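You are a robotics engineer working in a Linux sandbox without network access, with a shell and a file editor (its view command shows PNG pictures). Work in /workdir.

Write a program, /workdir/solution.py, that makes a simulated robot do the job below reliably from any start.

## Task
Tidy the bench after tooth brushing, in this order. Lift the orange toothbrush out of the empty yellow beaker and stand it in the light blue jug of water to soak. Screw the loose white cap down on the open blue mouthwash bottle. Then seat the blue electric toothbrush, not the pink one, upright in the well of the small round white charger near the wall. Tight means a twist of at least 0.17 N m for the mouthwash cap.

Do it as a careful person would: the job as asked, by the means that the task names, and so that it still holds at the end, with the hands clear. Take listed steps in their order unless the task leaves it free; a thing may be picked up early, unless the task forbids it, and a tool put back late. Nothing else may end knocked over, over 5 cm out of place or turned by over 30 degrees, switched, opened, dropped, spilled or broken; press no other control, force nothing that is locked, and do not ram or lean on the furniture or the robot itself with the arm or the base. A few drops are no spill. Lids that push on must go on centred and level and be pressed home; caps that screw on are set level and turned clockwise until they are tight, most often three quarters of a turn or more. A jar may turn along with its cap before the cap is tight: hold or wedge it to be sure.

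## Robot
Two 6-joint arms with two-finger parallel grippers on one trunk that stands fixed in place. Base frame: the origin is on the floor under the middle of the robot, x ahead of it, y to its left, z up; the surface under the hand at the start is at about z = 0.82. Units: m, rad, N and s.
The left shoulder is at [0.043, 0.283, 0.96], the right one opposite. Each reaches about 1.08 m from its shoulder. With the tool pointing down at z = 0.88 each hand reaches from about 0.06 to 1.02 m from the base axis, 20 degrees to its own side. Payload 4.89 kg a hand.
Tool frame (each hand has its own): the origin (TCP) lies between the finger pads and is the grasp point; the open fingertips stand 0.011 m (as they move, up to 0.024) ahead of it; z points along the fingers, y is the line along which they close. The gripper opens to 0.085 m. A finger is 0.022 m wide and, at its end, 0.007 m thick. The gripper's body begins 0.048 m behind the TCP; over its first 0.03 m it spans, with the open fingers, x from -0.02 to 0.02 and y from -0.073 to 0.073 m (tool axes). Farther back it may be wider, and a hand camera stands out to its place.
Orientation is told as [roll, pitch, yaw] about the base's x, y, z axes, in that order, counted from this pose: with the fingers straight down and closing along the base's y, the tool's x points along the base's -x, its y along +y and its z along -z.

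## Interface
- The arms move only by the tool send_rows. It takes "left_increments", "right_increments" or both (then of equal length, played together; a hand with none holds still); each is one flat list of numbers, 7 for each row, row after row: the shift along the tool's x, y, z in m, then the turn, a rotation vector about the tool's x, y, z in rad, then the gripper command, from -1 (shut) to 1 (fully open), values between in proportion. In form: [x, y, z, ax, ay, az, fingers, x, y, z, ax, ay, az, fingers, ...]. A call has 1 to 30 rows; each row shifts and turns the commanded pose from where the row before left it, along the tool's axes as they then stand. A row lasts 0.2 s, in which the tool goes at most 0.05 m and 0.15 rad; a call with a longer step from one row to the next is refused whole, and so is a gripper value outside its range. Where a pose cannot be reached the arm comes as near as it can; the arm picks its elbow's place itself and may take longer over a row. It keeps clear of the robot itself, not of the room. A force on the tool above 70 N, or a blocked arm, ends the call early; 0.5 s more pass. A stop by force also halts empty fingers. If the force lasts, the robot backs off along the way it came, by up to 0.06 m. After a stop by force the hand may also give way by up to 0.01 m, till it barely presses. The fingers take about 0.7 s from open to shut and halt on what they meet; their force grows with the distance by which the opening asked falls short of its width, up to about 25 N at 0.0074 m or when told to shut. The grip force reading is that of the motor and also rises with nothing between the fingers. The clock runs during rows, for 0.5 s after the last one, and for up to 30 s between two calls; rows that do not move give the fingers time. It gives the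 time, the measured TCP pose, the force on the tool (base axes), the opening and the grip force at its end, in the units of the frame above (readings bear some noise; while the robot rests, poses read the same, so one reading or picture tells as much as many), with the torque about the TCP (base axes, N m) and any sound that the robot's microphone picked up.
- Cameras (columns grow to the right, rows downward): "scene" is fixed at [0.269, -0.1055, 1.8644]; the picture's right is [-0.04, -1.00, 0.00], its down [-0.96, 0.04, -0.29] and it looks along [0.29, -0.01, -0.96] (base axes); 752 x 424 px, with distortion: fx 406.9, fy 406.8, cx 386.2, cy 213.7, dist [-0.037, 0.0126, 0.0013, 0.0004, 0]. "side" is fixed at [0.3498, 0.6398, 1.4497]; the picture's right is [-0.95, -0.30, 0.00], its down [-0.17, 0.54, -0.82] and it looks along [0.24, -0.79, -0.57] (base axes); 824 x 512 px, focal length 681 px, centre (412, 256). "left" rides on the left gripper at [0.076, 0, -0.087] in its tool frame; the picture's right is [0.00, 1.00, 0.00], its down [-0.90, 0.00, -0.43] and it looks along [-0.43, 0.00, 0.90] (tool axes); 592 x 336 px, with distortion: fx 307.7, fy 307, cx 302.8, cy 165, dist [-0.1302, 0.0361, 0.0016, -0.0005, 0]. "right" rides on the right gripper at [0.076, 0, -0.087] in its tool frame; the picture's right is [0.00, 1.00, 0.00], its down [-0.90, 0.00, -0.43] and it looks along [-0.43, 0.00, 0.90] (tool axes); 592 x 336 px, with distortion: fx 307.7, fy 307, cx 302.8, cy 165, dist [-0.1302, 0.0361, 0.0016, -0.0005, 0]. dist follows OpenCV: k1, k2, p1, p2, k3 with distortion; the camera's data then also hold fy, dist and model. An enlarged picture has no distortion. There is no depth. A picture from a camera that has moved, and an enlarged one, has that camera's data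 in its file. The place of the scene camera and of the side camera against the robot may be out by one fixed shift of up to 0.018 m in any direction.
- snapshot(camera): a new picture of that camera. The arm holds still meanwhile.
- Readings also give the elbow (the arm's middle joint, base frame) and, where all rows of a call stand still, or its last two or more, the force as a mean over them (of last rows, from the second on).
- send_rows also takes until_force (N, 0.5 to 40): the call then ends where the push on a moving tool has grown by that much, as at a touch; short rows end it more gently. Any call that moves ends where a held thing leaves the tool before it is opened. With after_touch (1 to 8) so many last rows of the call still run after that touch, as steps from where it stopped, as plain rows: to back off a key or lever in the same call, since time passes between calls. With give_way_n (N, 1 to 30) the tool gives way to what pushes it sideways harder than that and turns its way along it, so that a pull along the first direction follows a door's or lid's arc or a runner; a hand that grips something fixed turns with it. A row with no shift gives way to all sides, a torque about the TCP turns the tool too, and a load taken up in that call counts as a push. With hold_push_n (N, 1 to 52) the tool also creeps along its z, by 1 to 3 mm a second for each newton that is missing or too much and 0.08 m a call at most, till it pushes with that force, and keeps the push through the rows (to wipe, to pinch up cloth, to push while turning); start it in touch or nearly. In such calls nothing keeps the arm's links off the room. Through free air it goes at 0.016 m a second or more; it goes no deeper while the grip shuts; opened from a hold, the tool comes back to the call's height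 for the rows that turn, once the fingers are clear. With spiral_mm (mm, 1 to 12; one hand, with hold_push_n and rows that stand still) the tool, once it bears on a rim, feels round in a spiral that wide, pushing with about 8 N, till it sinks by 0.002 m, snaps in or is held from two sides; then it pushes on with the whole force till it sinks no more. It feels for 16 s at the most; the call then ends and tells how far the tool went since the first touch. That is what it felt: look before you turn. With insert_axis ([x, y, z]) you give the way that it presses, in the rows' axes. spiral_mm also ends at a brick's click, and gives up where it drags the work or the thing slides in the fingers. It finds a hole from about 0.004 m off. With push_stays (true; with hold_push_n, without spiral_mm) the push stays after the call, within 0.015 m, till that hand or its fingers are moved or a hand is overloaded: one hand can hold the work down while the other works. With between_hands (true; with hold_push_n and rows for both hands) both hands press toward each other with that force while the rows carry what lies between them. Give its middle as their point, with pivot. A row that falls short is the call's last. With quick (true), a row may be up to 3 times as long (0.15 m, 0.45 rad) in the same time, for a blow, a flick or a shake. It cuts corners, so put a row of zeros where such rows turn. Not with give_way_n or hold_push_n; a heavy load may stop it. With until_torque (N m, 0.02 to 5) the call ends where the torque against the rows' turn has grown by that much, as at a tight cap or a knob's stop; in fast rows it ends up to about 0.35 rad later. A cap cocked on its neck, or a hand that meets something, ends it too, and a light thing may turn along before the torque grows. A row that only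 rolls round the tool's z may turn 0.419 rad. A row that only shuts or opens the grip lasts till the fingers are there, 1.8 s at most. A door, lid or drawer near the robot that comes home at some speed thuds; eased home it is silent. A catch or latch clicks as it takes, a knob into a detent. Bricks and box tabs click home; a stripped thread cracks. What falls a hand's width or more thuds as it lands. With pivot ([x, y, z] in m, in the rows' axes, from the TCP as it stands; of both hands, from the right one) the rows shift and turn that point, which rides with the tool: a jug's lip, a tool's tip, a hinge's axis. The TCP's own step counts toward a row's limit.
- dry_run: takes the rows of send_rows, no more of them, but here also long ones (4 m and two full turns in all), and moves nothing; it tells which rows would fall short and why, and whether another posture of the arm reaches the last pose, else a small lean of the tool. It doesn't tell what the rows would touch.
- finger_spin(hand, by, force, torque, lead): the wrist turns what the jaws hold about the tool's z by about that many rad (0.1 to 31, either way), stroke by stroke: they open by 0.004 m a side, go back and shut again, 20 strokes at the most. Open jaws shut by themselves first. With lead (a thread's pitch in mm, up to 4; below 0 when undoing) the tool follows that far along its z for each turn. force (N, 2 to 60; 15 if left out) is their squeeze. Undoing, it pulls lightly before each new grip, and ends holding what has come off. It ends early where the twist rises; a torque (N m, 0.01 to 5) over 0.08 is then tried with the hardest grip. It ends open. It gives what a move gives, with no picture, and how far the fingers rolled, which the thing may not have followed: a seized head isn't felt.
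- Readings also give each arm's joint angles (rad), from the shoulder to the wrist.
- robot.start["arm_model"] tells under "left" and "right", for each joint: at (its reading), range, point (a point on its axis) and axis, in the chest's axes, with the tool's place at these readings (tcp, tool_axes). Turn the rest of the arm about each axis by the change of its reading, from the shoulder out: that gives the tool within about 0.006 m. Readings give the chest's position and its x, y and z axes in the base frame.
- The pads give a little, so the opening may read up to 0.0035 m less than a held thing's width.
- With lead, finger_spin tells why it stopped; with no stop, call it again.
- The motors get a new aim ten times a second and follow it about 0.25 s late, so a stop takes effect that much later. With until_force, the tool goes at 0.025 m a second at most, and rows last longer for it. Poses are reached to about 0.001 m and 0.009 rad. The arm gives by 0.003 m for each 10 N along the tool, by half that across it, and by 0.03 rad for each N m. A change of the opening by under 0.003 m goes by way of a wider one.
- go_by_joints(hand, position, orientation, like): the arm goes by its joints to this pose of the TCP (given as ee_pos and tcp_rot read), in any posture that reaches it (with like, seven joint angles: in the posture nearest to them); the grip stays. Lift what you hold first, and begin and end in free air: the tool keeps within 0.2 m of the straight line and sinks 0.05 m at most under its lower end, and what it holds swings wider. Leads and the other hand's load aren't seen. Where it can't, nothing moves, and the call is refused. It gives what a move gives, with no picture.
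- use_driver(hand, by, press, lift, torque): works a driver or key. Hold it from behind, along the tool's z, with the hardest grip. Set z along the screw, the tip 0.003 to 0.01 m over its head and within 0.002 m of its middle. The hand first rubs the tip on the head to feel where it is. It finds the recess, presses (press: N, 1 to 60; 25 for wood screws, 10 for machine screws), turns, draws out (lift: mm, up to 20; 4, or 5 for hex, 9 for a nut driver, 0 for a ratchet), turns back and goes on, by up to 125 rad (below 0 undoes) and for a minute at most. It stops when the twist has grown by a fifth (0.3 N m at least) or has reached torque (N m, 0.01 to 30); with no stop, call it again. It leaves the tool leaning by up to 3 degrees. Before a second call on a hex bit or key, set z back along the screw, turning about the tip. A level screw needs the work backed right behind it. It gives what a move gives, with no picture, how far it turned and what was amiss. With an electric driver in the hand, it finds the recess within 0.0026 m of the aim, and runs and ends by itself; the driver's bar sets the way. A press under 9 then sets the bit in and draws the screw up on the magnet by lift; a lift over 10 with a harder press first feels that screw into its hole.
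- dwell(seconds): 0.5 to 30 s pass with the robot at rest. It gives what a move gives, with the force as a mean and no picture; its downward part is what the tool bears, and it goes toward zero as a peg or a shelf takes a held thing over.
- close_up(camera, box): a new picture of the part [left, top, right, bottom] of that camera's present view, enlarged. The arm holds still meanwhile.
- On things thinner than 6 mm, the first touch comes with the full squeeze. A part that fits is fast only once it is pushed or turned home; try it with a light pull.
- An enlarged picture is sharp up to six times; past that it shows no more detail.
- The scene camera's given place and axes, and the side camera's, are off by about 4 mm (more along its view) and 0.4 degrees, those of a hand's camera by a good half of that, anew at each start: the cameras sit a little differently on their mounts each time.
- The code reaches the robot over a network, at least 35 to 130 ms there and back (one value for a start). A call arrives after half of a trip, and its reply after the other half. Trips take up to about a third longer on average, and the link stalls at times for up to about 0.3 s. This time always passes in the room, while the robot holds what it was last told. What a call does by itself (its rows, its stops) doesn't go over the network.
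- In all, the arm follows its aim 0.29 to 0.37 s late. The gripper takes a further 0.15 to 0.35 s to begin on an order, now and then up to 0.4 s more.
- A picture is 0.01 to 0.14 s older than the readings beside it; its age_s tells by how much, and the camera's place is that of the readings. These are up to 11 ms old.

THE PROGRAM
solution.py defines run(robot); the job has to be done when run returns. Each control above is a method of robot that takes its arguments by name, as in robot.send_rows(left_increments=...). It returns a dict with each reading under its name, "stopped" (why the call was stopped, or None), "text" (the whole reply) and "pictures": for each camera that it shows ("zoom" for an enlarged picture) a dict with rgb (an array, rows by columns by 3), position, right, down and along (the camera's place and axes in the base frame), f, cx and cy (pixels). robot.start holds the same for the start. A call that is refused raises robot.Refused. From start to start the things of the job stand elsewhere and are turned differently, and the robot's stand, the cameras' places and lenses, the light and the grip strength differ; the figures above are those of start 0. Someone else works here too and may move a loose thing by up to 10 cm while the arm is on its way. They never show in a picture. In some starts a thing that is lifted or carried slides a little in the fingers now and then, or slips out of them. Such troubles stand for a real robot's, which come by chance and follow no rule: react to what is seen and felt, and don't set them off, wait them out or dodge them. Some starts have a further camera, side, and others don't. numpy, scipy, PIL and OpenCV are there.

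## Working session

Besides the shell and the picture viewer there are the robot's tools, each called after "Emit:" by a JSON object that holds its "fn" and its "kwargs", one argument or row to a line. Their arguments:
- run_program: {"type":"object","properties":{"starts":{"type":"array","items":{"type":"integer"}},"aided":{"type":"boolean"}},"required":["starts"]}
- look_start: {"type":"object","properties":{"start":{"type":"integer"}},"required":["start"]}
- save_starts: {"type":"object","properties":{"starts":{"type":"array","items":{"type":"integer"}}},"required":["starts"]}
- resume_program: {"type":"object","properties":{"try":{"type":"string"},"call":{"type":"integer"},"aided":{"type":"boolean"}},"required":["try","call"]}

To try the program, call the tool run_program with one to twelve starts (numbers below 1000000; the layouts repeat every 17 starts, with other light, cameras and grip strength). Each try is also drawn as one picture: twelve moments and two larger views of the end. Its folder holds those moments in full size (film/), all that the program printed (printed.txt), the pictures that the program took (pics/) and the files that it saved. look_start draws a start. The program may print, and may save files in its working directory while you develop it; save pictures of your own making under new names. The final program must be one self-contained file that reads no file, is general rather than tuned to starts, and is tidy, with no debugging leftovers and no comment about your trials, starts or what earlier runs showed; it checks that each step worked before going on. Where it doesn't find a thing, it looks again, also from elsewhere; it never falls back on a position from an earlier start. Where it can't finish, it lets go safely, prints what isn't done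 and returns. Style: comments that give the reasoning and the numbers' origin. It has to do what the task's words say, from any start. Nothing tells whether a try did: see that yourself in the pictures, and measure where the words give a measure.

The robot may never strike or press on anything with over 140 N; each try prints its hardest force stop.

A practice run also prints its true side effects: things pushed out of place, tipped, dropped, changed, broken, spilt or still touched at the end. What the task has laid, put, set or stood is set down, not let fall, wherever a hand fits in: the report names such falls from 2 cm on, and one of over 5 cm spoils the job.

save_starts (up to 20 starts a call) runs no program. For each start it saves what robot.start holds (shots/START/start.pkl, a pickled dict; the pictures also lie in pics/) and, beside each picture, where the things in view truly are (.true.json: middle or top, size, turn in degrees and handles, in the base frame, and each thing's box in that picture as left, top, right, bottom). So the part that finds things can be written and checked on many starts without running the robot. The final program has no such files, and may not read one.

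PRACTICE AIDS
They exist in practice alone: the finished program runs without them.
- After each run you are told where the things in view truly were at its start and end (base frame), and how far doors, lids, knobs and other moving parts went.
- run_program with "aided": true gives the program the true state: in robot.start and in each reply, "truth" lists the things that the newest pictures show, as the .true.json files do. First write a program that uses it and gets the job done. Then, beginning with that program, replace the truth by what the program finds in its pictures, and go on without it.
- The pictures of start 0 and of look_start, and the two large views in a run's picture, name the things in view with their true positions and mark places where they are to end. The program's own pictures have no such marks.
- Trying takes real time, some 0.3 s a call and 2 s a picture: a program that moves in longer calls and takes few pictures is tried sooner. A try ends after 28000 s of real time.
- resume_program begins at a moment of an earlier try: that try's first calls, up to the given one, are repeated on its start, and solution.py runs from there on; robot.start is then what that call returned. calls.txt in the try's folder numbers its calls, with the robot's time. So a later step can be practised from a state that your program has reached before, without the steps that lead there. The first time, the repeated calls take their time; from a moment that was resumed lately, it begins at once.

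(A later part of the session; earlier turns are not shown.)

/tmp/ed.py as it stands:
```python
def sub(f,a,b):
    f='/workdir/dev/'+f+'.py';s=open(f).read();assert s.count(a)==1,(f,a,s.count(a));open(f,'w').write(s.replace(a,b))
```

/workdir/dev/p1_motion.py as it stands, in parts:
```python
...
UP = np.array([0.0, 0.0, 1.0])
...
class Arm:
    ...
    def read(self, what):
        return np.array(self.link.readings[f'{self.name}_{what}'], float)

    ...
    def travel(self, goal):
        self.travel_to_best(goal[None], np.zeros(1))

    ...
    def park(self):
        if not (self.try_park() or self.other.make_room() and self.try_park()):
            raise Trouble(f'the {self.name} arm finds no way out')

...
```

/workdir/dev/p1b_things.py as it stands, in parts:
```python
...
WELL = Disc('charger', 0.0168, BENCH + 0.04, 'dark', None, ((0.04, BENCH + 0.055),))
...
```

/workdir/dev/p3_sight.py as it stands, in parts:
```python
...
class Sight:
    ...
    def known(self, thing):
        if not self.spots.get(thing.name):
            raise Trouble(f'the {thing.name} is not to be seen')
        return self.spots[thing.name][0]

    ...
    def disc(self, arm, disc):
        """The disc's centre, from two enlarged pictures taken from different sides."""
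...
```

```bash
cd /workdir && cat dev/p1b_things.py dev/p3_sight.py
```

```text
# ---------------------------------------------------------------------------
# The things of the job. Sizes are measured off close pictures of them. Hues are
# in degrees, in pictures balanced so that the bench comes out grey.
# ---------------------------------------------------------------------------
class Colour(NamedTuple):
    hue: float
    spread: float       # half way to the nearest hue on the bench that is not meant
    vivid: float        # least saturation

    @property
    def paled(self):
        """Gloss pales a face that is turned to the light; once a thing is found, such faces count too."""
        return self._replace(vivid=0.6 * self.vivid)


class Disc(NamedTuple):
    """A round thing, known by one level circle on it."""
    name: str
    radius: float
    height: float
    shade: str          # the circle's inside against its outside: 'light', 'dark' or 'colour'
    colour: Colour      # None for white or grey
    outline: tuple      # (radius, top) of the posts that cover the thing


class Rod(NamedTuple):
    """A brush. Its foot is the end that it is to stand on; it is gripped near the other."""
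    name: str
    colour: Colour
    radius: float
    length: float
    coloured: tuple     # the stretch that has the colour, counted from the foot
    widths: tuple       # (distance from the foot, width of the colour there)
    balance: float      # where its weight acts, judged by its shape; from the foot
    grip: float         # from the foot
    opening: float      # of the fingers as they come and go
    angles: tuple       # between fingers and brush, the best first
    lean: float         # away from the hand as it is let go


JUG = Disc('jug', 0.0495, BENCH + 0.15, 'colour', Colour(203, 12, 0.14), ((0.052, BENCH + 0.15), (0.09, BENCH + 0.13)))
MOUTH = Disc('bottle', 0.0105, BENCH + 0.108, 'dark', Colour(194, 10, 0.3), ((0.022, BENCH + 0.08), (0.015, BENCH + 0.112)))
CAP = Disc('cap', 0.015, BENCH + 0.018, 'light', None, ((0.015, BENCH + 0.018),))
CUP = CAP._replace(radius=0.0125, shade='dark')         # the cap upside down
ON_SIDE = BENCH + 2 * CAP.radius                        # its height as it lies on its side
SHUT_CAP = CAP._replace(name='bottle', height=BENCH + 0.112, outline=MOUTH.outline)
PERCHED_CAP = SHUT_CAP._replace(height=MOUTH.height + CAP.height - BENCH)       # resting on the neck's rim
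WELL = Disc('charger', 0.0168, BENCH + 0.04, 'dark', None, ((0.04, BENCH + 0.055),))
ORANGE = Rod('orange toothbrush', Colour(29, 8, 0.52), radius=0.006, length=0.182, coloured=(0.025, 0.182),
             widths=((0, 0.003), (0.024, 0.003), (0.028, 0.006), (0.076, 0.007), (0.086, 0.012), (0.094, 0.005),
                     (0.117, 0.005), (0.123, 0.013), (0.182, 0.011)),
             balance=0.11, grip=0.157, opening=0.04, angles=(45, 60, 75), lean=6)
ELECTRIC = Rod('electric toothbrush', Colour(214, 9, 0.22), radius=0.0143, length=0.243, coloured=(0, 0.155),
               widths=((0, 0.027), (0.11, 0.029), (0.148, 0.022), (0.158, 0), (0.217, 0), (0.222, 0.008), (0.243, 0.008)),
               balance=0.08, grip=0.138, opening=0.044, angles=(48, 58, 42), lean=0)


# ---------------------------------------------------------------------------
# Looking
# ---------------------------------------------------------------------------
HEADINGS = deg(np.arange(-180, 180, 15))


class Sight:
    """Takes the cameras where they see, and keeps the room's map up to date."""

    def __init__(self, link, room, arms):
        self.link, self.room, self.arms = link, room, arms
        self.spots = {}             # for each thing, where it may be, the likeliest first
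        self.bare = None            # places where a thing could be laid down
        self.top = MOUTH            # what the top of the bottle looks like

    def picture(self, arm, spot=None, extent=None):
        """A picture from where the arm stands, enlarged on `extent` around `spot` if that is given."""
        box, balls = None, np.vstack([arm.balls, arm.other.balls])
        if spot is not None:
            lens, eye = self.link.robot.start['pictures'][arm.name], arm.to_base(CAMERA_AT)
            balls = balls[np.linalg.norm(balls[:, :3] - eye, axis=1) < np.linalg.norm(spot - eye)]
            local = (spot - eye) @ camera_axes(arm.pose)
            flat = local[:2] / local[2]
            middle = [lens['cx'], lens['cy']] + lens['f'] * flat * (1 + lens['dist'][0] * flat @ flat)
            size = np.array(lens['rgb'].shape[1::-1])
            # Enlarging shows no more detail past six times.
            half = size * max(1.15 * lens['f'] * extent / local[2] / size[1], 1 / 12)
            if half[1] < size[1] / 2.5:
                middle = middle.clip(half, size - half)
                box = np.round([*(middle - half), *(middle + half)]).astype(int).tolist()
        if box:
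            picture = self.link.call('close_up', camera=arm.name, box=box)['pictures']['zoom']
        else:
            picture = self.link.call('snapshot', camera=arm.name)['pictures'][arm.name]
        #DBG
        LOG.append(dict(arm=arm.name, picture=picture, balls=balls, spot=spot, pose=arm.pose, mount=arm.mount, tint=arm.tint, truth=dict(TRUTH), by=[f.name for f in __import__('traceback').extract_stack()[-5:-1]], t=self.link.readings['t']))
        #END
        return View(picture, arm, balls)

    # ----- the whole bench -----
    def sweep(self, arm):
        """Two rows of views over the arm's half of the bench, and two with the hand turned."""
        def shot(x, y, z, yaw, slant):
            arm.travel(view_pose(np.array([x, y * arm.side, z]), 0, deg(yaw), deg(slant)))
            return self.picture(arm)
        arm.other.park()
        arm.park()
        # From 0.5 m up, a row over the front of the bench and one over its middle see all
        # of it, up to the wall. Steps of 0.08 m keep neighbours alike enough to match.
        stations = np.arange(0.48, -0.01, -0.08)
        front = [shot(0.3, y, 1.33, 0, 22) for y in stations]
        back = [shot(0.58, y, 1.33, 0, 33) for y in stations[::-1]]
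        turned = [shot(0.45, y, 1.28, yaw * arm.side, 15) for y, yaw in ((0.4, -70), (0.15, 70))]
        return front, back, turned

    def survey(self):
        """Look over the whole bench, find the things roughly, and map the rest."""
        views, points = [], []
        for arm in self.arms[::-1]:
            front, back, turned = self.sweep(arm)
            if arm.tint is None:
                arm.tint, arm.mount = bench_tint(front), calibrate(front[1::2] + turned)
            views += front[::2] + back[::2] + turned
            points += [surface_points(front), surface_points(back)]
        points = np.vstack(points)
        self.room.reset(points)
        self.bare = bare_places(views)

        def solid(disc, spot):      # a true disc has points at its own height, and few above
            heights = points[np.hypot(*(points - spot)[:, :2].T) < disc.radius + 0.008, 2] - spot[2]
            return np.sum(np.abs(heights) < 0.007) > max(50, np.sum(heights > 0.02))

        def discs(disc):
            return [spot for spot in find_discs(views, disc, *whole) if solid(disc, spot)][:3]
        whole = np.array([0.65, 0.0]), (0.45, 0.7)
        # The bottle shows its mouth, or a cap that has been left or has fallen on it; below that it is blue.
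        for self.top in (MOUTH, SHUT_CAP, PERCHED_CAP):
            tops = [spot for spot in discs(self.top) if share_of(views, MOUTH.colour, spot - 0.06 * UP) > 0.3]
            if tops:
                break
        caps = find_cap(views, points) + discs(CAP) if self.top is MOUTH else []
        for disc, spots in ((self.top, tops), (CAP, caps), (JUG, discs(JUG)), (WELL, discs(WELL))):
            self.spots[disc.name] = spots
            if spots:
                self.room.stand(disc, spots[0])
        for rod in (ORANGE, ELECTRIC):
            line = find_rod(views, rod, *whole, 0.004, self.blue_things())
            self.spots[rod.name] = [line.at(np.mean(rod.coloured))] if line else []
        #DBG
        for name, spots in self.spots.items():
            print('  survey', name, [(s.round(3).tolist(), SCORES.get(tuple(s))) for s in spots], truth(name))
        #END
        self.room.chart()
        #DBG
        print('  wall', self.room.wall); LOG.append(dict(points=points.astype(np.float32)))
        #END

    def blue_things(self):
        """The posts of the things whose colour is near that of the electric brush."""
        return [post for disc in (JUG, MOUTH) for post in self.room.posts.get(disc.name, [])[:1]]

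    def known(self, thing):
        if not self.spots.get(thing.name):
            raise Trouble(f'the {thing.name} is not to be seen')
        return self.spots[thing.name][0]

    def nearest_arm(self, thing):
        return self.arms[int(self.known(thing)[1] < 0)]

    # ----- one thing -----
    def approach(self, arm, thing, spot, radius, distance, wish):
        """Aim the camera at the spot from about that distance, with a clear view of `radius` around it.

        `wish` scores the lines of sight: 1 outweighs a narrow place, or a view that is half hidden.
        """
        arm.asked = FULL_OPEN
        choices = np.array(list(itertools.product(distance + np.array([0, 0.06, 0.13, 0.22]), HEADINGS,
                                                  deg([4, 14, 24, 34, 44, 56, 68]))))
        poses = np.array([view_pose(spot, *choice) for choice in choices])
        gaps = arm.gaps(poses)
        ranges, poses, gaps = (part[gaps > ENOUGH] for part in (choices[:, :1], poses, gaps))
        sights = camera_axes(poses)[:, :, 2]
        rim = spot + turn(UP, HEADINGS[::4]) @ [radius, 0, 0]
        rays = np.linspace(rim, (spot - ranges * sights)[:, None], 50, axis=2)[:, :, 5:-7]
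        rays = np.concatenate([rays, np.zeros_like(rays[..., :1])], -1)
        hidden = np.minimum(self.room.gap(rays, (thing.name, 'bench')), gap_to_balls(rays, arm.other.balls)) < NARROW
        scores = wish(sights) - 2 * hidden.mean(1) + 20 * gaps.clip(max=0.03) - 1.5 * (ranges[:, 0] - distance)
        scores -= 0.03 * np.abs(wrap(poses[:, 3] - arm.pose[3])) + 0.1 * np.linalg.norm(poses[:, :3] - arm.pose[:3], axis=1)
        # A mere look is not worth a narrow passage.
        arm.travel_to_best(poses, scores, narrow=0.012)

    @staticmethod
    def new_side(spot, slant, earlier):
        """The wish for a view slanted so many degrees off plumb, and well away from the earlier ones."""
        def wish(sights):
            between = [np.arccos((sights @ unit(spot - view.position)).clip(-1, 1)) for view in earlier]
            return (-0.4 * np.abs(np.arccos(-sights[:, 2]) - deg(slant))
                    - sum(3 * (deg(1.3 * slant) - angle).clip(0) for angle in between))
        return wish

    def spot_disc(self, arm, disc, guess):
        """The disc as seen from where the arm stands: the view, and its centre or None.

        It is first sought where it was, then as far off as someone may have moved it.
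        """
        disc = disc._replace(height=guess[2])
        for extent in (0.012, 0.115):
            view = self.picture(arm, guess, disc.radius + extent)
            for spot in find_discs([view], disc, guess, extent)[:2]:
                if extent > 0.1 or apart(spot, guess) > 0.008:
                    view = self.picture(arm, spot, disc.radius + 0.012)
                centre = fit_disc(view, disc, spot)
                if centre is not None:
                    return view, centre
        return view, None

    def disc(self, arm, disc):
        """The disc's centre, from two enlarged pictures taken from different sides."""
        for rank, guess in enumerate(self.spots.get(disc.name, [])):
            tried, sightings = [], []
            for _ in range(2 if rank else 4):
                self.approach(arm, disc, guess, disc.radius, 0.2 + 2 * disc.radius,
                              self.new_side(guess, 8 if disc is JUG else 20, tried))
                view, centre = self.spot_disc(arm, disc, guess)
                tried.append(view)
                if centre is None:
                    continue
                for other_view, other_centre in sightings:
                    spot, miss = crossing([other_view, view], [other_centre, centre])
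                    #DBG
                    print('  disc', disc.name, arm.name, spot, 'miss', round(miss * 1000, 2), truth(disc.name))
                    #END
                    if miss < 0.001 + disc.radius / 30 and abs(spot[2] - disc.height) < 0.003 + disc.radius / 4:
                        return self.note(disc, spot)
                sightings.append((view, centre))
                guess = centre
        raise Trouble(f'the {disc.name} is not to be seen')

    def note(self, disc, spot):
        self.spots[disc.name] = [spot]
        self.room.stand(disc, spot)
        return spot

    def disc_moved(self, arm, disc, tried):
        """Whether the disc has left its place, or None if the hand does not see it; the view joins `tried`."""
        known = self.known(disc)
        view, centre = self.spot_disc(arm, disc, known)
        tried.append(view)
        #DBG
        print('  stays', disc.name, centre, known, truth(disc.name))
        #END
        if centre is None:
            return None
        # One slanting view is good to about 2 mm.
        moved = apart(centre, known) > 0.003 + disc.radius / 10
        if moved:
            self.note(disc, centre)
        return moved

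    def other_sees_moved(self, arm, disc):
        """The same for the other hand, which looks past this one, if need be from three sides."""
        known, tried, moved = self.known(disc), [], None
        while moved is None and len(tried) < 3:
            self.approach(arm.other, disc, known, disc.radius, 0.25, self.new_side(known, 25, tried))
            moved = self.disc_moved(arm.other, disc, tried)
        return moved

    def cap_axis(self, arm):
        """The heading of the axis of a cap that lies on its side."""
        spot, tried = self.known(CAP), []
        for slant in (4, 20, 20):
            self.approach(arm, CAP, spot, CAP.radius, 0.23, self.new_side(spot, slant, tried))
            tried.append(self.picture(arm, spot, 2 * CAP.radius))
            yaw = rib_heading(tried[-1], spot)
            if yaw is not None:
                return yaw
        raise Trouble('the ribs of the fallen cap do not show')

    def cap_is_hollow(self, arm):
        """Whether the cap shows its inside from above."""
        spot = self.known(CAP)
        self.approach(arm, CAP, spot, CAP.radius, 0.23, self.new_side(spot, 4, []))
        view = self.picture(arm, spot, 2 * CAP.radius)
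        for guess in find_discs([view], CUP, spot, 0.012)[:1]:
            centre = fit_disc(view, CUP, guess)
            # The cap's shadow has a dark round edge too, but well off its middle.
            if centre is not None and apart(centre, spot) < 0.005:
                self.note(CAP, centre)
                return True
        return False

    def rod_stays(self, arm, rod, line):
        """Whether the brush is still where it was. If the hand about to grip it doubts that, the other looks too."""
        ends = line.at(rod.coloured)

        def confirms(view):
            normal = mid_plane(view, rod.colour, rod.radius, *ends, 0.008)
            #DBG
            print('  stays', rod.name, normal is not None and (ends - view.position) @ normal, slide_rod([view], rod, line)[0].foot - line.foot, truth(rod.name))
            #END
            return (normal is not None and np.abs((ends - view.position) @ normal).max() < 0.004
                    and np.linalg.norm(slide_rod([view], rod, line)[0].foot - line.foot) < 0.01)
        own = self.picture(arm)
        if confirms(own):
            return True
        self.approach(arm.other, rod, ends.mean(0), 0.02, 0.3, self.new_side(ends.mean(0), 40, [own]))
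        stays = confirms(self.picture(arm.other))
        arm.other.park()
        return stays

    def rod(self, arm, rod):
        """Where a brush stands or lies, from three sides whose views agree."""
        guess, views = self.known(rod), []
        while len(views) < 6:
            self.approach(arm, rod, guess + 0.02 * UP, 0.005, 0.28, self.new_side(guess, 40, views[-3:]))
            views.append(self.picture(arm))
            for pair in itertools.combinations(views[-4:-1], 2):
                line = locate_rod([*pair, views[-1]], rod, guess, self.blue_things())
                if line:
                    #DBG
                    print('  rod', rod.name, line.at([0, rod.length / 2, rod.length]).ravel(), truth(rod.name))
                    #END
                    return self.note_rod(rod, line)
        raise Trouble(f'the {rod.name} is not to be seen')

    def note_rod(self, rod, line):
        self.spots[rod.name] = [line.at(np.mean(rod.coloured))]
        self.room.lay(rod, line)
        self.room.chart()
        return line

    def rim_shows(self, arm, disc, rod):
        """Whether the brush's colour shows inside the disc's rim, seen from above."""
        rim = self.known(disc)
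        self.approach(arm, disc, rim, disc.radius, 0.3, self.new_side(rim, 4, []))
        view, grid = self.picture(arm, rim, disc.radius + 0.02), Grid(rim, disc.radius, 0.001)
        inside = np.linalg.norm(grid.point(*np.indices(grid.size)) - rim, axis=2) < disc.radius
        area = np.sum(view.on(grid, view.shows(rod.colour.paled))[inside]) * grid.cell ** 2
        #DBG
        print('  in rim', round(area * 1e6), truth(rod.name))
        #END
        return area > np.pi * rod.radius ** 2 / 2       # even end on, it shows twice as much

    def rod_at_hand(self, arm, rod, line):
        """Where a brush is that should be on `line`, at the hand: it can slide and pivot between the pads.

        The hand's own camera looks along those pads and cannot tell, so the other hand looks from the side.
        """
        closing, middle, own, tried = arm.axes[:, 1], line.at(np.mean(rod.coloured)), self.picture(arm), []
        for _ in range(3):
            self.approach(arm.other, rod, middle, 0.02, 0.3,
                          lambda sights: 1.5 * np.abs(sights @ closing) + self.new_side(middle, 20, tried)(sights))
            tried.append(self.picture(arm.other, middle, 0.13))
            for pivot in deg([0, 25, -25, 50, -50]):
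                axis = turn(closing, pivot) @ line.axis
                found = fit_rod([own, tried[-1]], rod, Line(line.at(rod.grip) + rod.grip * axis, axis), 0.045)
                # Whatever else has the colour does not pass between the pads.
                if found and np.linalg.norm(np.cross(found.foot - line.at(rod.grip), found.axis)) < 0.018:
                    found = slide_rod(tried[-1:], rod, found, rod.radius / 2)[0]
                    #DBG
                    print('  held', rod.name, 'foot moved', (found.foot - line.foot) * 1000, 'turned', np.degrees(angle_about(closing, line.axis, found.axis)).round(1), 'mid', found.at(rod.length / 2), truth(rod.name))
                    #END
                    return found
        raise Trouble(f'the {rod.name} is not to be seen at the hand')
```

```bash
cd /workdir && python3 - <<'E'
exec(open('/tmp/ed.py').read())
sub('p4_job','''            else:
                arm.other.park()
                arm.travel(waiting)
                floor = self.sight.disc(arm.other, disc) - depth * UP
            arm.other.park()
''','''            elif disc is WELL:                          # the one view that found it is enough only for the wide jug
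                arm.other.park()
                arm.travel(waiting)
                self.sight.disc(arm.other, disc)
            floor = self.sight.known(disc) - depth * UP
            arm.other.park()
''')
E
cat dev/p1_motion.py | sed -n 1,330p
```

```text
import contextlib
import functools
import itertools
import re
from typing import NamedTuple

import cv2
import numpy as np
from scipy import ndimage
from scipy.optimize import least_squares
from scipy.sparse.csgraph import dijkstra
from scipy.spatial import KDTree
from scipy.spatial.distance import cdist
from scipy.spatial.transform import Rotation

# ---------------------------------------------------------------------------
# Geometry. A pose is (x, y, z, yaw, pitch): the fingers always close along a
# level line. Pitch 0 points them down; a positive pitch points them toward the
# heading `yaw` with the camera underneath, a negative one away from it with
# the camera on top.
# ---------------------------------------------------------------------------
deg = np.radians
UP = np.array([0.0, 0.0, 1.0])
FINGERS_DOWN = np.diag([-1.0, 1.0, -1.0])
BENCH = 0.82                                # height of the bench, from the brief
FULL_OPEN = 0.085
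CAMERA_AT = np.array([0.076, 0.0, -0.087])  # hand camera in the tool frame
CAMERA_SQUINT = deg(25.5)                   # its view leans this far toward the fingers


class Trouble(Exception):
    """A step did not go as planned; the message says what was seen or felt."""


def unit(v):
    v = np.asarray(v, float)
    return v / np.linalg.norm(v, axis=-1, keepdims=True)


def turn(axis, angle):
    """Rotation matrix about an axis, or a stack of them for an array of angles."""
    return Rotation.from_rotvec(np.multiply.outer(angle, np.asarray(axis, float))).as_matrix()


def angle_about(axis, a, b):
    """The signed turn about `axis` that takes a to b."""
    def dot(u, v):
        return np.sum(u * v, -1)
    return np.arctan2(dot(np.cross(a, b), axis), dot(a, b) - dot(a, axis) * dot(b, axis))


def wrap(angle):
    return (angle + np.pi) % (2 * np.pi) - np.pi


def heading(angle):
    return np.array([np.cos(angle), np.sin(angle), 0.0])


def bearing(v):
    return np.arctan2(v[1], v[0])


def apart(a, b):
    """Level distance between two places."""
    return float(np.hypot(a[0] - b[0], a[1] - b[1]))


def make_pose(point, yaw, pitch):
    return np.array([*point, yaw, pitch], float)


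def tool_axes(pose):
    pose = np.asarray(pose)
    return turn(UP, pose[..., 3]) @ turn([0, 1, 0], -pose[..., 4]) @ FINGERS_DOWN


def shifted(pose, by):
    return pose + np.concatenate([by, np.zeros_like(by)[..., :2]], -1)


def raised(pose, by):
    return shifted(pose, by * UP)


def backed(pose, by):
    """The pose drawn back along its own fingers."""
    return shifted(pose, -by * tool_axes(pose)[..., 2])


def camera_axes(pose):
    """Columns: the hand picture's right, its down, and the line of sight."""
    return tool_axes(pose) @ turn([0, 1, 0], -CAMERA_SQUINT) @ turn(UP, np.pi / 2)


def view_pose(target, distance, yaw, slant):
    """The hand camera looks at `target`, its view slanted off plumb toward `yaw`."""
    pose = make_pose(target, yaw, slant - CAMERA_SQUINT)
    sight = np.sin(slant) * heading(yaw) - np.cos(slant) * UP
    return shifted(pose, -distance * sight - tool_axes(pose) @ CAMERA_AT)


def dense(way, step, swing):
    """Poses along straight legs through `way`, at most `step` m and `swing` rad apart."""
    out = [way[0]]
    for a, b in zip(way, way[1:]):
        count = max(np.linalg.norm((b - a)[:3]) / step, np.linalg.norm((b - a)[3:]) / swing)
        out.extend(np.linspace(a, b, int(np.ceil(max(count, 1))) + 1)[1:])
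    return np.array(out)


# ---------------------------------------------------------------------------
# Clearance. The robot is a cloud of balls (x, y, z, radius); the things on the
# bench are upright posts (x, y, radius, top).
# ---------------------------------------------------------------------------
ROOMY = 0.04        # a gap beyond which more is no better
ENOUGH = 0.018      # a gap at which a place is as good as one in the open
NARROW = 0.004      # the least gap to pass: a little more than the map's error


def beads(a, b, radius, gap=None):
    count = int(np.linalg.norm(np.subtract(b, a)) / (gap or 0.8 * radius)) + 2
    return np.c_[np.linspace(a, b, count), np.full(count, radius)]


def dots(points):
    """Each point as a cloud of one ball of no size."""
    return np.c_[points, np.zeros(len(points))][:, None]


def fingertip(width):
    """How far the tips stand ahead of the TCP: the linkage swings them forward as it shuts."""
    return np.interp(width, [0.03, 0.04, 0.06, 0.085], [0.024, 0.023, 0.019, 0.011])


@functools.lru_cache
def hand_balls(width):
    """The hand's outline in the tool frame, as measured in side and front views of it."""
    tip, half = fingertip(width), width / 2
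    parts = [beads([0, 0, -0.125], [0, 0, -0.2], 0.042),              # body and flange
             beads([0, -0.022, -0.072], [0, 0.022, -0.072], 0.026),    # palm
             beads([-0.044, 0, -0.098], [-0.044, 0, -0.106], 0.024),   # cable box
             beads([0.04, 0, -0.12], [0.07, 0, -0.105], 0.008, 0.015),  # camera stalk
             [[0.081, 0, -0.098, 0.021]]]                              # camera
    for side in (1, -1):
        for x in (-0.005, 0.005):
            pad, root = [x, side * (half + 0.006), tip - 0.006], [x, side * (half + 0.007), tip - 0.036]
            joint, knuckle = [x, side * (half + 0.022), tip - 0.05], [x, side * 0.058, tip - 0.092]
            parts += [beads(pad, root, 0.007, 0.011), beads(joint, knuckle, 0.012, 0.015),
                      [[x, side * (half + 0.007), tip - 0.048, 0.012]]]
    return np.vstack(parts)


def place(balls, origins, axes):
    """The balls carried to each of a stack of frames."""
    centres = np.einsum('nij,kj->nki', axes, balls[:, :3]) + origins[:, None]
    return np.concatenate([centres, np.broadcast_to(balls[:, 3:], centres.shape[:2] + (1,))], 2)


def nearby(balls, places, radii):
    """Which places come within ROOMY of the box around the balls; the rest need no test."""
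    corners = balls.reshape(-1, 4)[:, :places.shape[1]]
    reach = (radii + balls[..., 3].max() + ROOMY)[:, None]
    return ((places > corners.min(0) - reach) & (places < corners.max(0) + reach)).all(1)


def gap_to_posts(balls, posts):
    posts = np.array(posts, float).reshape(-1, 4)
    x, y, radius, top = posts[nearby(balls, posts[:, :2], posts[:, 2])].T
    side, over = np.hypot(balls[..., :1] - x, balls[..., 1:2] - y) - radius, balls[..., 2:3] - top
    gap = np.where((side > 0) & (over > 0), np.hypot(side, over), np.maximum(side, over))
    return (gap - balls[..., 3:]).min((-1, -2), initial=ROOMY)


def gap_to_balls(balls, others):
    others = others[nearby(balls, others[:, :3], others[:, 3])]
    gaps = cdist(balls.reshape(-1, 4)[:, :3], others[:, :3])
    gaps -= others[:, 3]
    return (gaps.min(1, initial=1).reshape(balls.shape[:-1]) - balls[..., 3]).min(-1, initial=ROOMY)


def clusters(points, cell, least):
    """The groups of at least `least` points whose cells touch, the largest first."""
    if len(points) < least:
        return []
    cells = ((points - points.min(0)) / cell).astype(int)
    filled = np.zeros(cells.max(0) + 1, bool)
    filled[tuple(cells.T)] = True
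    labels = ndimage.label(filled, np.ones((3, 3, 3)))[0][tuple(cells.T)]
    sizes = np.bincount(labels)
    return [points[labels == label] for label in np.argsort(-sizes) if sizes[label] >= least]


class Linkage:
    """One arm's kinematics, from the arm_model that the robot gives."""
    JOINTS = [0, 1, 3, 4, 5, 6]             # the third of the seven readings is a dummy

    def __init__(self, model, chest):
        self.home, self.limits = np.array(model['at'])[self.JOINTS], np.array(model['range'])[self.JOINTS]
        self.points = p = np.array(model['point'])[self.JOINTS] + chest
        self.axes = a = unit(np.array(model['axis'])[self.JOINTS])
        self.tcp = np.array(model['tcp']) + chest
        self.tool = Rotation.from_matrix(np.array(model['tool_axes']).T).as_matrix()
        self.wrist = w = p[4] + a[4] * ((p[5] - p[4]) @ a[4])    # where the last two axes cross
        elbow = p[2] + a[1] * ((p[1] - p[2]) @ a[1])

        def beyond(start, end):             # a joint's housing ends past the crossing of the axes
            return end + 0.018 * unit(end - start)
        # Upper arm and forearm are drawn as wide as the berth that the robot itself gives them.
        self.links = {1: np.vstack([beads(p[1], elbow, 0.1, 0.04), beads(elbow, p[2], 0.1, 0.04)]),
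                      2: beads(p[2], p[3], 0.055),
                      3: beads(beyond(p[4], p[3]), p[4], 0.046),
                      4: np.vstack([beads(beyond(w, p[4]), w, 0.046), beads(p[5], beyond(p[5], w), 0.046)])}

    def balls(self, joints):
        axes, origins, out = np.tile(np.eye(3), (len(joints), 1, 1)), np.zeros((len(joints), 3)), []
        for i in range(5):
            step = turn(self.axes[i], joints[:, i] - self.home[i])
            origins = origins + np.einsum('nij,nj->ni', axes, self.points[i] - step @ self.points[i])
            axes = axes @ step
            if i in self.links:
                out.append(place(self.links[i], origins, axes))
        return np.concatenate(out, 1)

    def solve(self, poses):
        """Joint angles for the poses in the posture of the start, and the room each has to spare."""
        p, a, across = self.points, self.axes, self.axes[1]

        def flat(v, axis):
            return v - np.multiply.outer(v @ axis, axis)
        spin = tool_axes(poses) @ self.tool.T
        # The wrist keeps a fixed offset from the plane of the arm, which gives the first joint.
        wrist = poses[:, :3] + spin @ (self.wrist - self.tcp) - p[0]
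        offset = across @ (self.wrist - p[0]) / np.linalg.norm(flat(wrist, a[0]), axis=1)
        side = np.sign(angle_about(a[0], across, self.wrist - p[0]))
        base = angle_about(a[0], across, wrist) - side * np.arccos(offset.clip(-1, 1))
        undo = turn(a[0], -base)
        wrist, spin = np.einsum('nij,nj->ni', undo, wrist) + p[0], undo @ spin
        # The next three joints are parallel: their sum points the fifth axis square to the tool.
        total = angle_about(across, np.cross(across, a[5]), np.cross(across, spin @ a[5]))
        reach = flat(wrist - turn(across, total) @ (self.wrist - p[4]) - p[1], across)
        upper, fore = flat(p[2] - p[1], across), flat(p[4] - p[2], across)
        bend = angle_about(across, upper, fore)
        cosine = (np.sum(reach ** 2, 1) - upper @ upper - fore @ fore) / (2 * np.sqrt(upper @ upper * (fore @ fore)))
        elbow = np.sign(bend) * np.arccos(cosine.clip(-1, 1)) - bend
        shoulder = angle_about(across, upper + turn(across, elbow) @ fore, reach)
        spin = turn(across, -total) @ spin
        fifth = angle_about(a[4], a[5], spin @ a[5])
        sixth = angle_about(a[5], a[4], turn(a[4], -fifth) @ spin @ a[4])
        joints = self.home + np.c_[base, shoulder, elbow * np.sign(across @ a[2]),
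                                   (total - shoulder - elbow) * np.sign(across @ a[3]), fifth, sixth]
        middle = self.limits.mean(1)
        joints = wrap(joints - middle) + middle
        # Stay off the stops and off the singular postures: wrist over the base, fifth
        # joint straight, elbow straight. An angle counts as it would 0.3 m from its joint.
        stops = np.minimum(joints - self.limits[:, 0], self.limits[:, 1] - joints).min(1)
        angle = np.min([stops - 0.1, 0.75 - np.abs(offset), np.abs(np.sin(joints[:, 4])) - 0.22], 0)
        stretch = np.linalg.norm(upper) + np.linalg.norm(fore) - np.linalg.norm(reach, axis=1)
        return joints, np.minimum(0.3 * angle, stretch - 0.005)

    def unwound(self, poses):
        """The poses with their yaw counted as the wrist rolls, so that no turn between them passes its stop."""
        rolled = (self.solve(poses)[0] - self.home)[:, [0, 5]] @ (self.axes[[0, 5]] @ UP)
        rolled += bearing(self.tool[:, 1]) - np.pi / 2
        return np.c_[poses[:, :3], rolled + wrap(poses[:, 3] - rolled), poses[:, 4]]


class Room:
    """What stands where: a map of the bench, and named posts for the things of the job."""
    CELL, CORNER, SHAPE = 0.006, np.array([0.05, -0.84, BENCH]), (195, 281, 70)
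    MAST = (-0.02, 0.0, 0.06, 2.0)          # the robot's own camera mast

    def __init__(self):
        self.posts, self.points = {}, np.zeros((0, 3))
        self.wall, self.distance = np.inf, np.ones((1, 1, 1))

    def reset(self, points):
        """Begin anew with the points of a survey; the farthest of them lie on the wall."""
        self.posts, self.points = {}, points
        self.wall = np.median(points[points[:, 0] > np.percentile(points[:, 0], 99.5) - 0.04, 0])

    def stand(self, thing, spot):
        self.posts[thing.name] = [(*spot[:2], *post) for post in thing.outline]

    def lay(self, rod, line):
        self.posts[rod.name] = [(x, y, r, z + r) for x, y, z, r in line.balls(rod)]

    def chart(self):
        """Map the points that belong to no named post; all that lies under a point counts as solid."""
        posts = [post for group in self.posts.values() for post in group]
        gaps = np.concatenate([gap_to_posts(dots(part), posts) for part in np.array_split(self.points, 30)])
        # Matching smears a thing's edge by up to 0.012 m, and raises the bench a little beside it.
        points = self.points[gaps > np.where(self.points[:, 2] < BENCH + 0.03, 0.03, 0.012)]
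        # The stray points that are left come in specks of half the size of a brush head at most.
        self.points = points = np.vstack(clusters(points, 0.006, 60))
        cells = np.round((points - self.CORNER) / self.CELL).astype(int)
        cells = cells[((cells >= 0) & (cells < self.SHAPE)).all(1)]
        tops = np.full(self.SHAPE[:2], -1)
        np.maximum.at(tops, tuple(cells[:, :2].T), cells[:, 2])
        # The nearest solid cell lies in a cell's own layer or in one below.
        layers = np.arange(self.SHAPE[2], dtype=np.float32)
        level = np.dstack([cv2.distanceTransform(np.uint8(tops < z), cv2.DIST_L2, cv2.DIST_MASK_PRECISE) for z in layers])
        self.distance = self.CELL * np.dstack([np.hypot(level[..., :int(z) + 1], z - layers[:int(z) + 1]).min(2) for z in layers])

    def gap(self, balls, skip=()):
        cells = np.moveaxis((balls[..., :3] - self.CORNER) / self.CELL, -1, 0)
        gap = (ndimage.map_coordinates(self.distance, cells, order=1, mode='nearest') - balls[..., 3]).min(-1)
        posts = [post for name, group in self.posts.items() if name not in skip for post in group]
        gap = np.minimum(gap, gap_to_posts(balls, [self.MAST, *posts]))
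        if 'bench' not in skip:
            # The bench's height is known far better than the places of the things.
            gap = np.minimum(gap, (balls[..., 2] - balls[..., 3]).min(-1) - BENCH + 0.015)
        # The shelf stands 0.12 m out from the wall, its underside 0.43 m above the bench. It is
        # drawn larger, since the wall's points are the farthest seen and lie up to 0.012 m too deep.
        to_wall = self.wall - balls[..., 0]
        to_shelf = np.hypot((to_wall - 0.135).clip(0), (BENCH + 0.425 - balls[..., 2]).clip(0))
        return np.minimum(gap, (np.minimum(to_wall, to_shelf) - balls[..., 3]).min(-1))


# ---------------------------------------------------------------------------
# Motion
# ---------------------------------------------------------------------------
class Link:
    """The line to the robot, with its newest readings."""

    def __init__(self, robot):
        self.robot, self.readings = robot, robot.start

    def call(self, name, **arguments):
        try:
```

```bash
cd /workdir && sed -n 330,620p dev/p1_motion.py; cat dev/x8.py
```

```text
        try:
            reply = getattr(self.robot, name)(**arguments)
        except self.robot.Refused as refusal:
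            raise Trouble(f'{name} was refused: {refusal}') from refusal
        if 'left_ee_pos' in reply:
            self.readings = reply
        #DBG
        if reply.get('stopped'): print('   stopped:', reply['stopped'][:150])
        note_truth(reply); watch(self)
        #END
        return reply


class Arm:
    def __init__(self, name, link, room):
        self.name, self.link, self.room = name, link, room
        start = link.robot.start
        self.linkage = Linkage(start['arm_model'][name], np.array(start['chest position']))
        self.asked = FULL_OPEN      # the opening last commanded
        self.load = None            # balls of the held thing in the tool frame
        self.gauge = 0.0            # its width between the pads when they were noted
        self.other = None
        self.trail = []             # the stations passed since it last stood in its berth
        self.mount = np.zeros(6)    # the camera's shift and turn off its stated place
        self.tint = None            # the bench's colour in this camera
        self.side = 1 if name == 'left' else -1

    def read(self, what):
        return np.array(self.link.readings[f'{self.name}_{what}'], float)

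    @property
    def width(self):
        return float(self.read('width'))

    @property
    def axes(self):
        return Rotation.from_euler('xyz', self.read('tcp_rot')).as_matrix() @ FINGERS_DOWN

    @property
    def pose(self):
        _, closing, along = self.axes.T
        yaw = bearing(closing) - np.pi / 2
        return make_pose(self.read('ee_pos'), wrap(yaw), np.arctan2(along @ heading(yaw), -along[2]))

    def to_tool(self, point):
        return (np.asarray(point) - self.read('ee_pos')) @ self.axes

    def to_base(self, point):
        return self.read('ee_pos') + np.asarray(point) @ self.axes.T

    # ----- planning -----
    def body(self, poses, width):
        """Balls of the arm and hand at each pose, and the room that the arm itself leaves there."""
        joints, spare = self.linkage.solve(poses)
        hand = place(hand_balls(width), poses[:, :3], tool_axes(poses))
        base = self.linkage.points[0]
        room = np.minimum(spare, gap_to_posts(hand, [(*base[:2], 0.1, base[2] + 0.08)]))
        return np.concatenate([self.linkage.balls(joints), hand], 1), room

    @functools.lru_cache
    def body_at(self, pose, width):
        return self.body(np.array([pose]), width)[0][0]

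    @property
    def balls(self):
        """The arm as it stands."""
        return self.body_at(tuple(self.pose), self.width)

    def bear(self, balls):
        """Note that the hand holds a thing that fills these balls now."""
        self.load, self.gauge = np.c_[self.to_tool(balls[:, :3]), balls[:, 3]], self.width

    def carried(self, poses):
        """Balls of the held thing at each pose; none for an empty hand."""
        return place(np.zeros((0, 4)) if self.load is None else self.load, poses[:, :3], tool_axes(poses))

    def gaps(self, poses, width=None, skip=(), other=None):
        """Least distance at each pose to the room and to the other arm; below 0 where out of reach."""
        balls, room = self.body(poses, width or self.asked or self.width)
        gap = np.minimum(room, self.room.gap(balls, skip))
        if self.load is not None and 'load' not in skip:
            gap = np.minimum(gap, self.room.gap(self.carried(poses), (*skip, 'bench')))
        if 'arm' not in skip:
            # The other arm's place is known exactly, and the balls of both are drawn generously.
            if other is None:
                other = np.vstack([self.other.balls, *self.other.carried(self.other.pose[None])])
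            gap = np.minimum(gap, gap_to_balls(np.concatenate([balls, self.carried(poses)], 1), other) + 0.006)
        return gap

    def entry_gaps(self, poses, *details, **options):
        """Least gap on the last 0.06 m to each pose, along the fingers."""
        return np.min([self.gaps(backed(poses, by), *details, **options) for by in (0, 0.03, 0.06)], 0)

    def route(self, goal, narrow):
        """A way from here to the goal as (pose, least gap on the leg to it) for each leg, or None.

        The stations are the two ends, each also drawn back, drawn in and lifted, and a few
        hubs. A leg costs its length, and more the narrower it is. It is taken to be as roomy
        as its stations till the cheapest way uses it; only then is it tested.
        """
        ends = np.array([self.pose, goal])
        offsets = itertools.product((0, 0.06), (0, 0.08, 0.18), (0, 0.04, 0.1, 0.17, 0.25, 0.33))
        inward = unit((self.linkage.points[0] - ends[:, :3]) * [1, 1, 0])
        stations = self.linkage.unwound(np.vstack([shifted(backed(ends, back), drawn * inward + rise * UP)
                                                   for back, drawn, rise in offsets]))
        # High up and well within reach, the hand can make any turn and the elbow stays off the mast.
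        hubs = [make_pose([x, np.clip(y, -0.45, 0.45), 1.25], yaw, pitch)
                for _, y, _, yaw, pitch in np.linspace(*stations[:2], 3) for x in (0.47, 0.58)]
        stations = np.vstack([stations, hubs])
        room = self.gaps(stations)
        least = np.full((len(stations), 1), narrow)
        least[0] = min(narrow, room[0] - 0.002)         # it may begin as narrow as the arm now stands
        gaps = np.minimum.outer(room, room)
        lengths = np.linalg.norm((stations[:, None] - stations) * [1, 1, 1, 0.12, 0.12], axis=2) + 0.02
        alike, tested = np.exp(-lengths / 0.15), np.zeros_like(gaps, bool)
        while True:
            usable = (gaps >= least) & (tested | (tested.sum() < 150))      # after that many tests, make do
            costs = np.where(usable, lengths * (1 + ((ROOMY - gaps) / 0.012).clip(0) ** 3), np.inf)
            before, path = dijkstra(costs, indices=0, return_predecessors=True)[1], [1]
            if before[1] < 0:
                return None
            while path[0]:
                path.insert(0, before[path[0]])
            legs = list(zip(path, path[1:]))
            untested = [leg for leg in legs if not tested[leg]]
            if not untested:
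                balked = self.balks(stations[path])
                if balked is None:
                    return [(stations[b], gaps[a, b]) for a, b in legs]
                gaps[legs[balked]] = -np.inf
            for a, b in untested:
                gaps[a, b], tested[a, b] = self.gaps(dense(stations[[a, b]], 0.015, 0.1)).min(), True
                if gaps[a, b] < min(room[a], room[b]) - 0.01:               # the legs beside it will be no better
                    lengths += 0.1 * np.outer(alike[a], alike[b])

    def balks(self, way):
        """The number of the first leg on which the robot itself says that it would fall short, or None."""
        count = 30 // (len(way) - 1)
        poses = np.vstack([np.linspace(a, b, count + 1)[1:] for a, b in zip(way, way[1:])])
        text = self.send(self.rows(poses), 'dry_run')['text']
        short = re.search(r'fall short: row (\d+)', text)
        #DBG
        if short: print('   balks', text[:60], text[text.index('('):][:70])
        #END
        return short and (int(short[1]) - 1) // count

    # ----- moving -----
    def rows(self, poses):
        """The steps from the measured pose through the poses, each along the tool's axes as they then stand."""
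        point, axes, rows = self.read('ee_pos'), self.axes, []
        for pose, new in zip(poses, tool_axes(poses)):
            rows.append([*(pose[:3] - point) @ axes, *Rotation.from_matrix(axes.T @ new).as_rotvec()])
            point, axes = pose[:3], new
        return rows

    def send(self, rows, control='send_rows', **options):
        grip = 2 * self.asked / FULL_OPEN - 1
        flat = [float(value) for row in rows for value in (*row, grip)]
        return self.link.call(control, **{f'{self.name}_increments': flat}, **options)

    def follow(self, way, step=0.04, swing=0.13, **options):
        """Play straight legs from the present pose through `way`; returns why it stopped, if it did."""
        poses = dense([make_pose(self.pose[:3], way[0][3] + wrap(self.pose[3] - way[0][3]), self.pose[4]), *way],
                      step, swing)[1:]
        # A call drifts by up to a fiftieth of its length, but starts from the measured pose. Of 12 steps,
        # or 29 tiny ones, that is little against the gap that set the step. A still row lets the arm settle.
        count = 12 if step > 0.005 else 29
        for first in range(0, len(poses), count):
            part = poses[first:first + count]
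            stopped = self.send(self.rows(part) + [np.zeros(6)], **options)['stopped']
            if stopped or self.miss(part[-1]) > 0.007 + step / 4:
                return stopped or 'it fell short'
        return None

    def miss(self, pose):
        """How far the hand is off a pose, a turn counting as it would 0.15 m from the TCP."""
        twist = Rotation.from_matrix(self.axes.T @ tool_axes(pose)).magnitude()
        return max(np.linalg.norm(pose[:3] - self.pose[:3]), 0.15 * twist)

    def move(self, *way, **options):
        stopped = self.follow(way, **options)
        if stopped:
            raise Trouble(f'the {self.name} arm did not arrive: {stopped}')

    def settle(self, pose, within=0.0008):
        """Long moves land 1 to 2 mm off, short ones 0.5 mm: creep onto the pose."""
        for _ in range(3):
            if self.miss(pose) < within:
                break
            self.move(pose)

    def close_in(self, grip):
        """The last stretch to a grip; a thing that has just been moved into the way gets only a nudge."""
        self.move(grip, step=0.005, until_force=8)
        self.settle(grip)

    def try_travel(self, goal, narrow=NARROW):
        """Go to the goal if there is a clear way; says whether there was."""
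        legs = self.route(goal, narrow)
        #DBG
        print(f'   {self.name} travel to', np.round(goal[:3], 3), np.degrees(goal[3:]).round(), 'gaps', legs and [round(float(g), 3) for _, g in legs], 't', self.link.readings['t'])
        #END
        for station, gap in legs or []:
            self.trail.append(self.pose)
            # Slow down where it is narrow, and with a load.
            step = np.clip(gap + 0.008, 0.012, 0.04 if self.load is None else 0.025)
            way = dense([self.linkage.unwound(self.pose[None])[0], station], step, 3.3 * step)
            self.move(*way[1:], step=1.1 * step, swing=3.6 * step)
        return bool(legs)

    def travel(self, goal):
        self.travel_to_best(goal[None], np.zeros(1))

    def travel_to_best(self, poses, scores, narrow=NARROW):
        """Go to the best of the poses to which there is a way, if need be once the other arm has made room."""
        for _ in range(2):
            left = np.array(scores, float)
            for _ in range(8):
                best = int(np.argmax(left))
                if left[best] == -np.inf:
                    break
                if self.try_travel(poses[best], narrow):
                    return best
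                # What blocks the way to one pose blocks that to its neighbours too.
                left[(np.linalg.norm((poses - poses[best])[:, :3], axis=1) < 0.1)
                     & (np.abs(wrap(poses[:, 3] - poses[best, 3])) < 0.4)] = -np.inf
            if not self.other.make_room():
                break
        raise Trouble(f'there is no clear way for the {self.name} arm')

    @property
    def berth(self):
        """High up and out to its own side, clear of the bench and of the other arm's work."""
        return make_pose([0.35, 0.6 * self.side, 1.2], 0, 0)

    @property
    def parked(self):
        return self.miss(self.berth) < 0.01

    def try_park(self):
        """Go to the berth, backing out the way it came till a way there shows; says whether one did."""
        self.asked, back = FULL_OPEN, self.trail[-10:]
        while not (self.parked or self.try_travel(self.berth)):
            if not back:
                return False
            self.try_travel(back.pop())
        self.trail = []
        return True

    def make_room(self):
        """Park for the other arm's sake; says whether that changed anything."""
        return self.load is None and not self.parked and self.try_park()

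    def park(self):
        if not (self.try_park() or self.other.make_room() and self.try_park()):
            raise Trouble(f'the {self.name} arm finds no way out')

    def rise(self):
        """Straight up: the one way that is safe when the map is out of date."""
        way = np.array([raised(self.pose, by) for by in np.arange(0, 0.16, 0.01)])
        gaps = self.gaps(way)
        free = np.logical_and.accumulate((gaps > min(ROOMY / 2, gaps[0] - 0.002)) & (way[:, 2] < 1.2))
        if free[1]:
            self.move(way[free][-1], step=0.02)

    def set_fingers(self, width):
        self.asked = width
        self.send([np.zeros(6)] * 2)
        return self.width

    def feel_down(self, depth, force):
        """Sink by up to `depth` till the push grows by `force`; says whether it did.

        A stop takes effect 0.3 s late, so rows of 1.2 mm overshoot by under 2 mm.
        """
        return self.follow([raised(self.pose, -depth)], step=0.0012, until_force=force)


# practice only: believe a thing to be elsewhere, as if it had been moved after it was measured
_note, _note_rod = Sight.note, Sight.note_rod
def fake(self, name, spot, radius):
    if not hasattr(self, 'fakes'):
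        self.rng = np.random.default_rng(int(abs(self.link.robot.start['left_ee_pos'][0]) * 1e4 + abs(self.link.robot.start['right_ee_pos'][1]) * 1e5))
        self.fakes = [str(self.rng.choice(c)) for c in (('jug', 'orange toothbrush'), ('bottle', 'cap'), ('charger', 'electric toothbrush'))]
    if name in self.fakes:
        self.fakes.remove(name)
        for _ in range(200):
            d = self.rng.uniform(.02, .1) * heading(self.rng.uniform(0, 7))
            if self.room.gap(beads([*(spot + d)[:2], .84], spot + d, radius)[None], (name, 'bench'))[0] > (.02 if name != 'charger' else 0):
                print('FAKED', name, d); return d
        print('NOT FAKED', name)
    return np.zeros(3)
def note(self, disc, spot):
    return _note(self, disc, spot + fake(self, disc.name, spot, disc.outline[0][0]))
def note_rod(self, rod, line):
    _note_rod(self, rod, line)
    d = fake(self, rod.name, line.at(rod.grip), rod.radius)
    return _note_rod(self, rod, line._replace(foot=line.foot + d)) if d.any() else line
Sight.note, Sight.note_rod = note, note_rod
```

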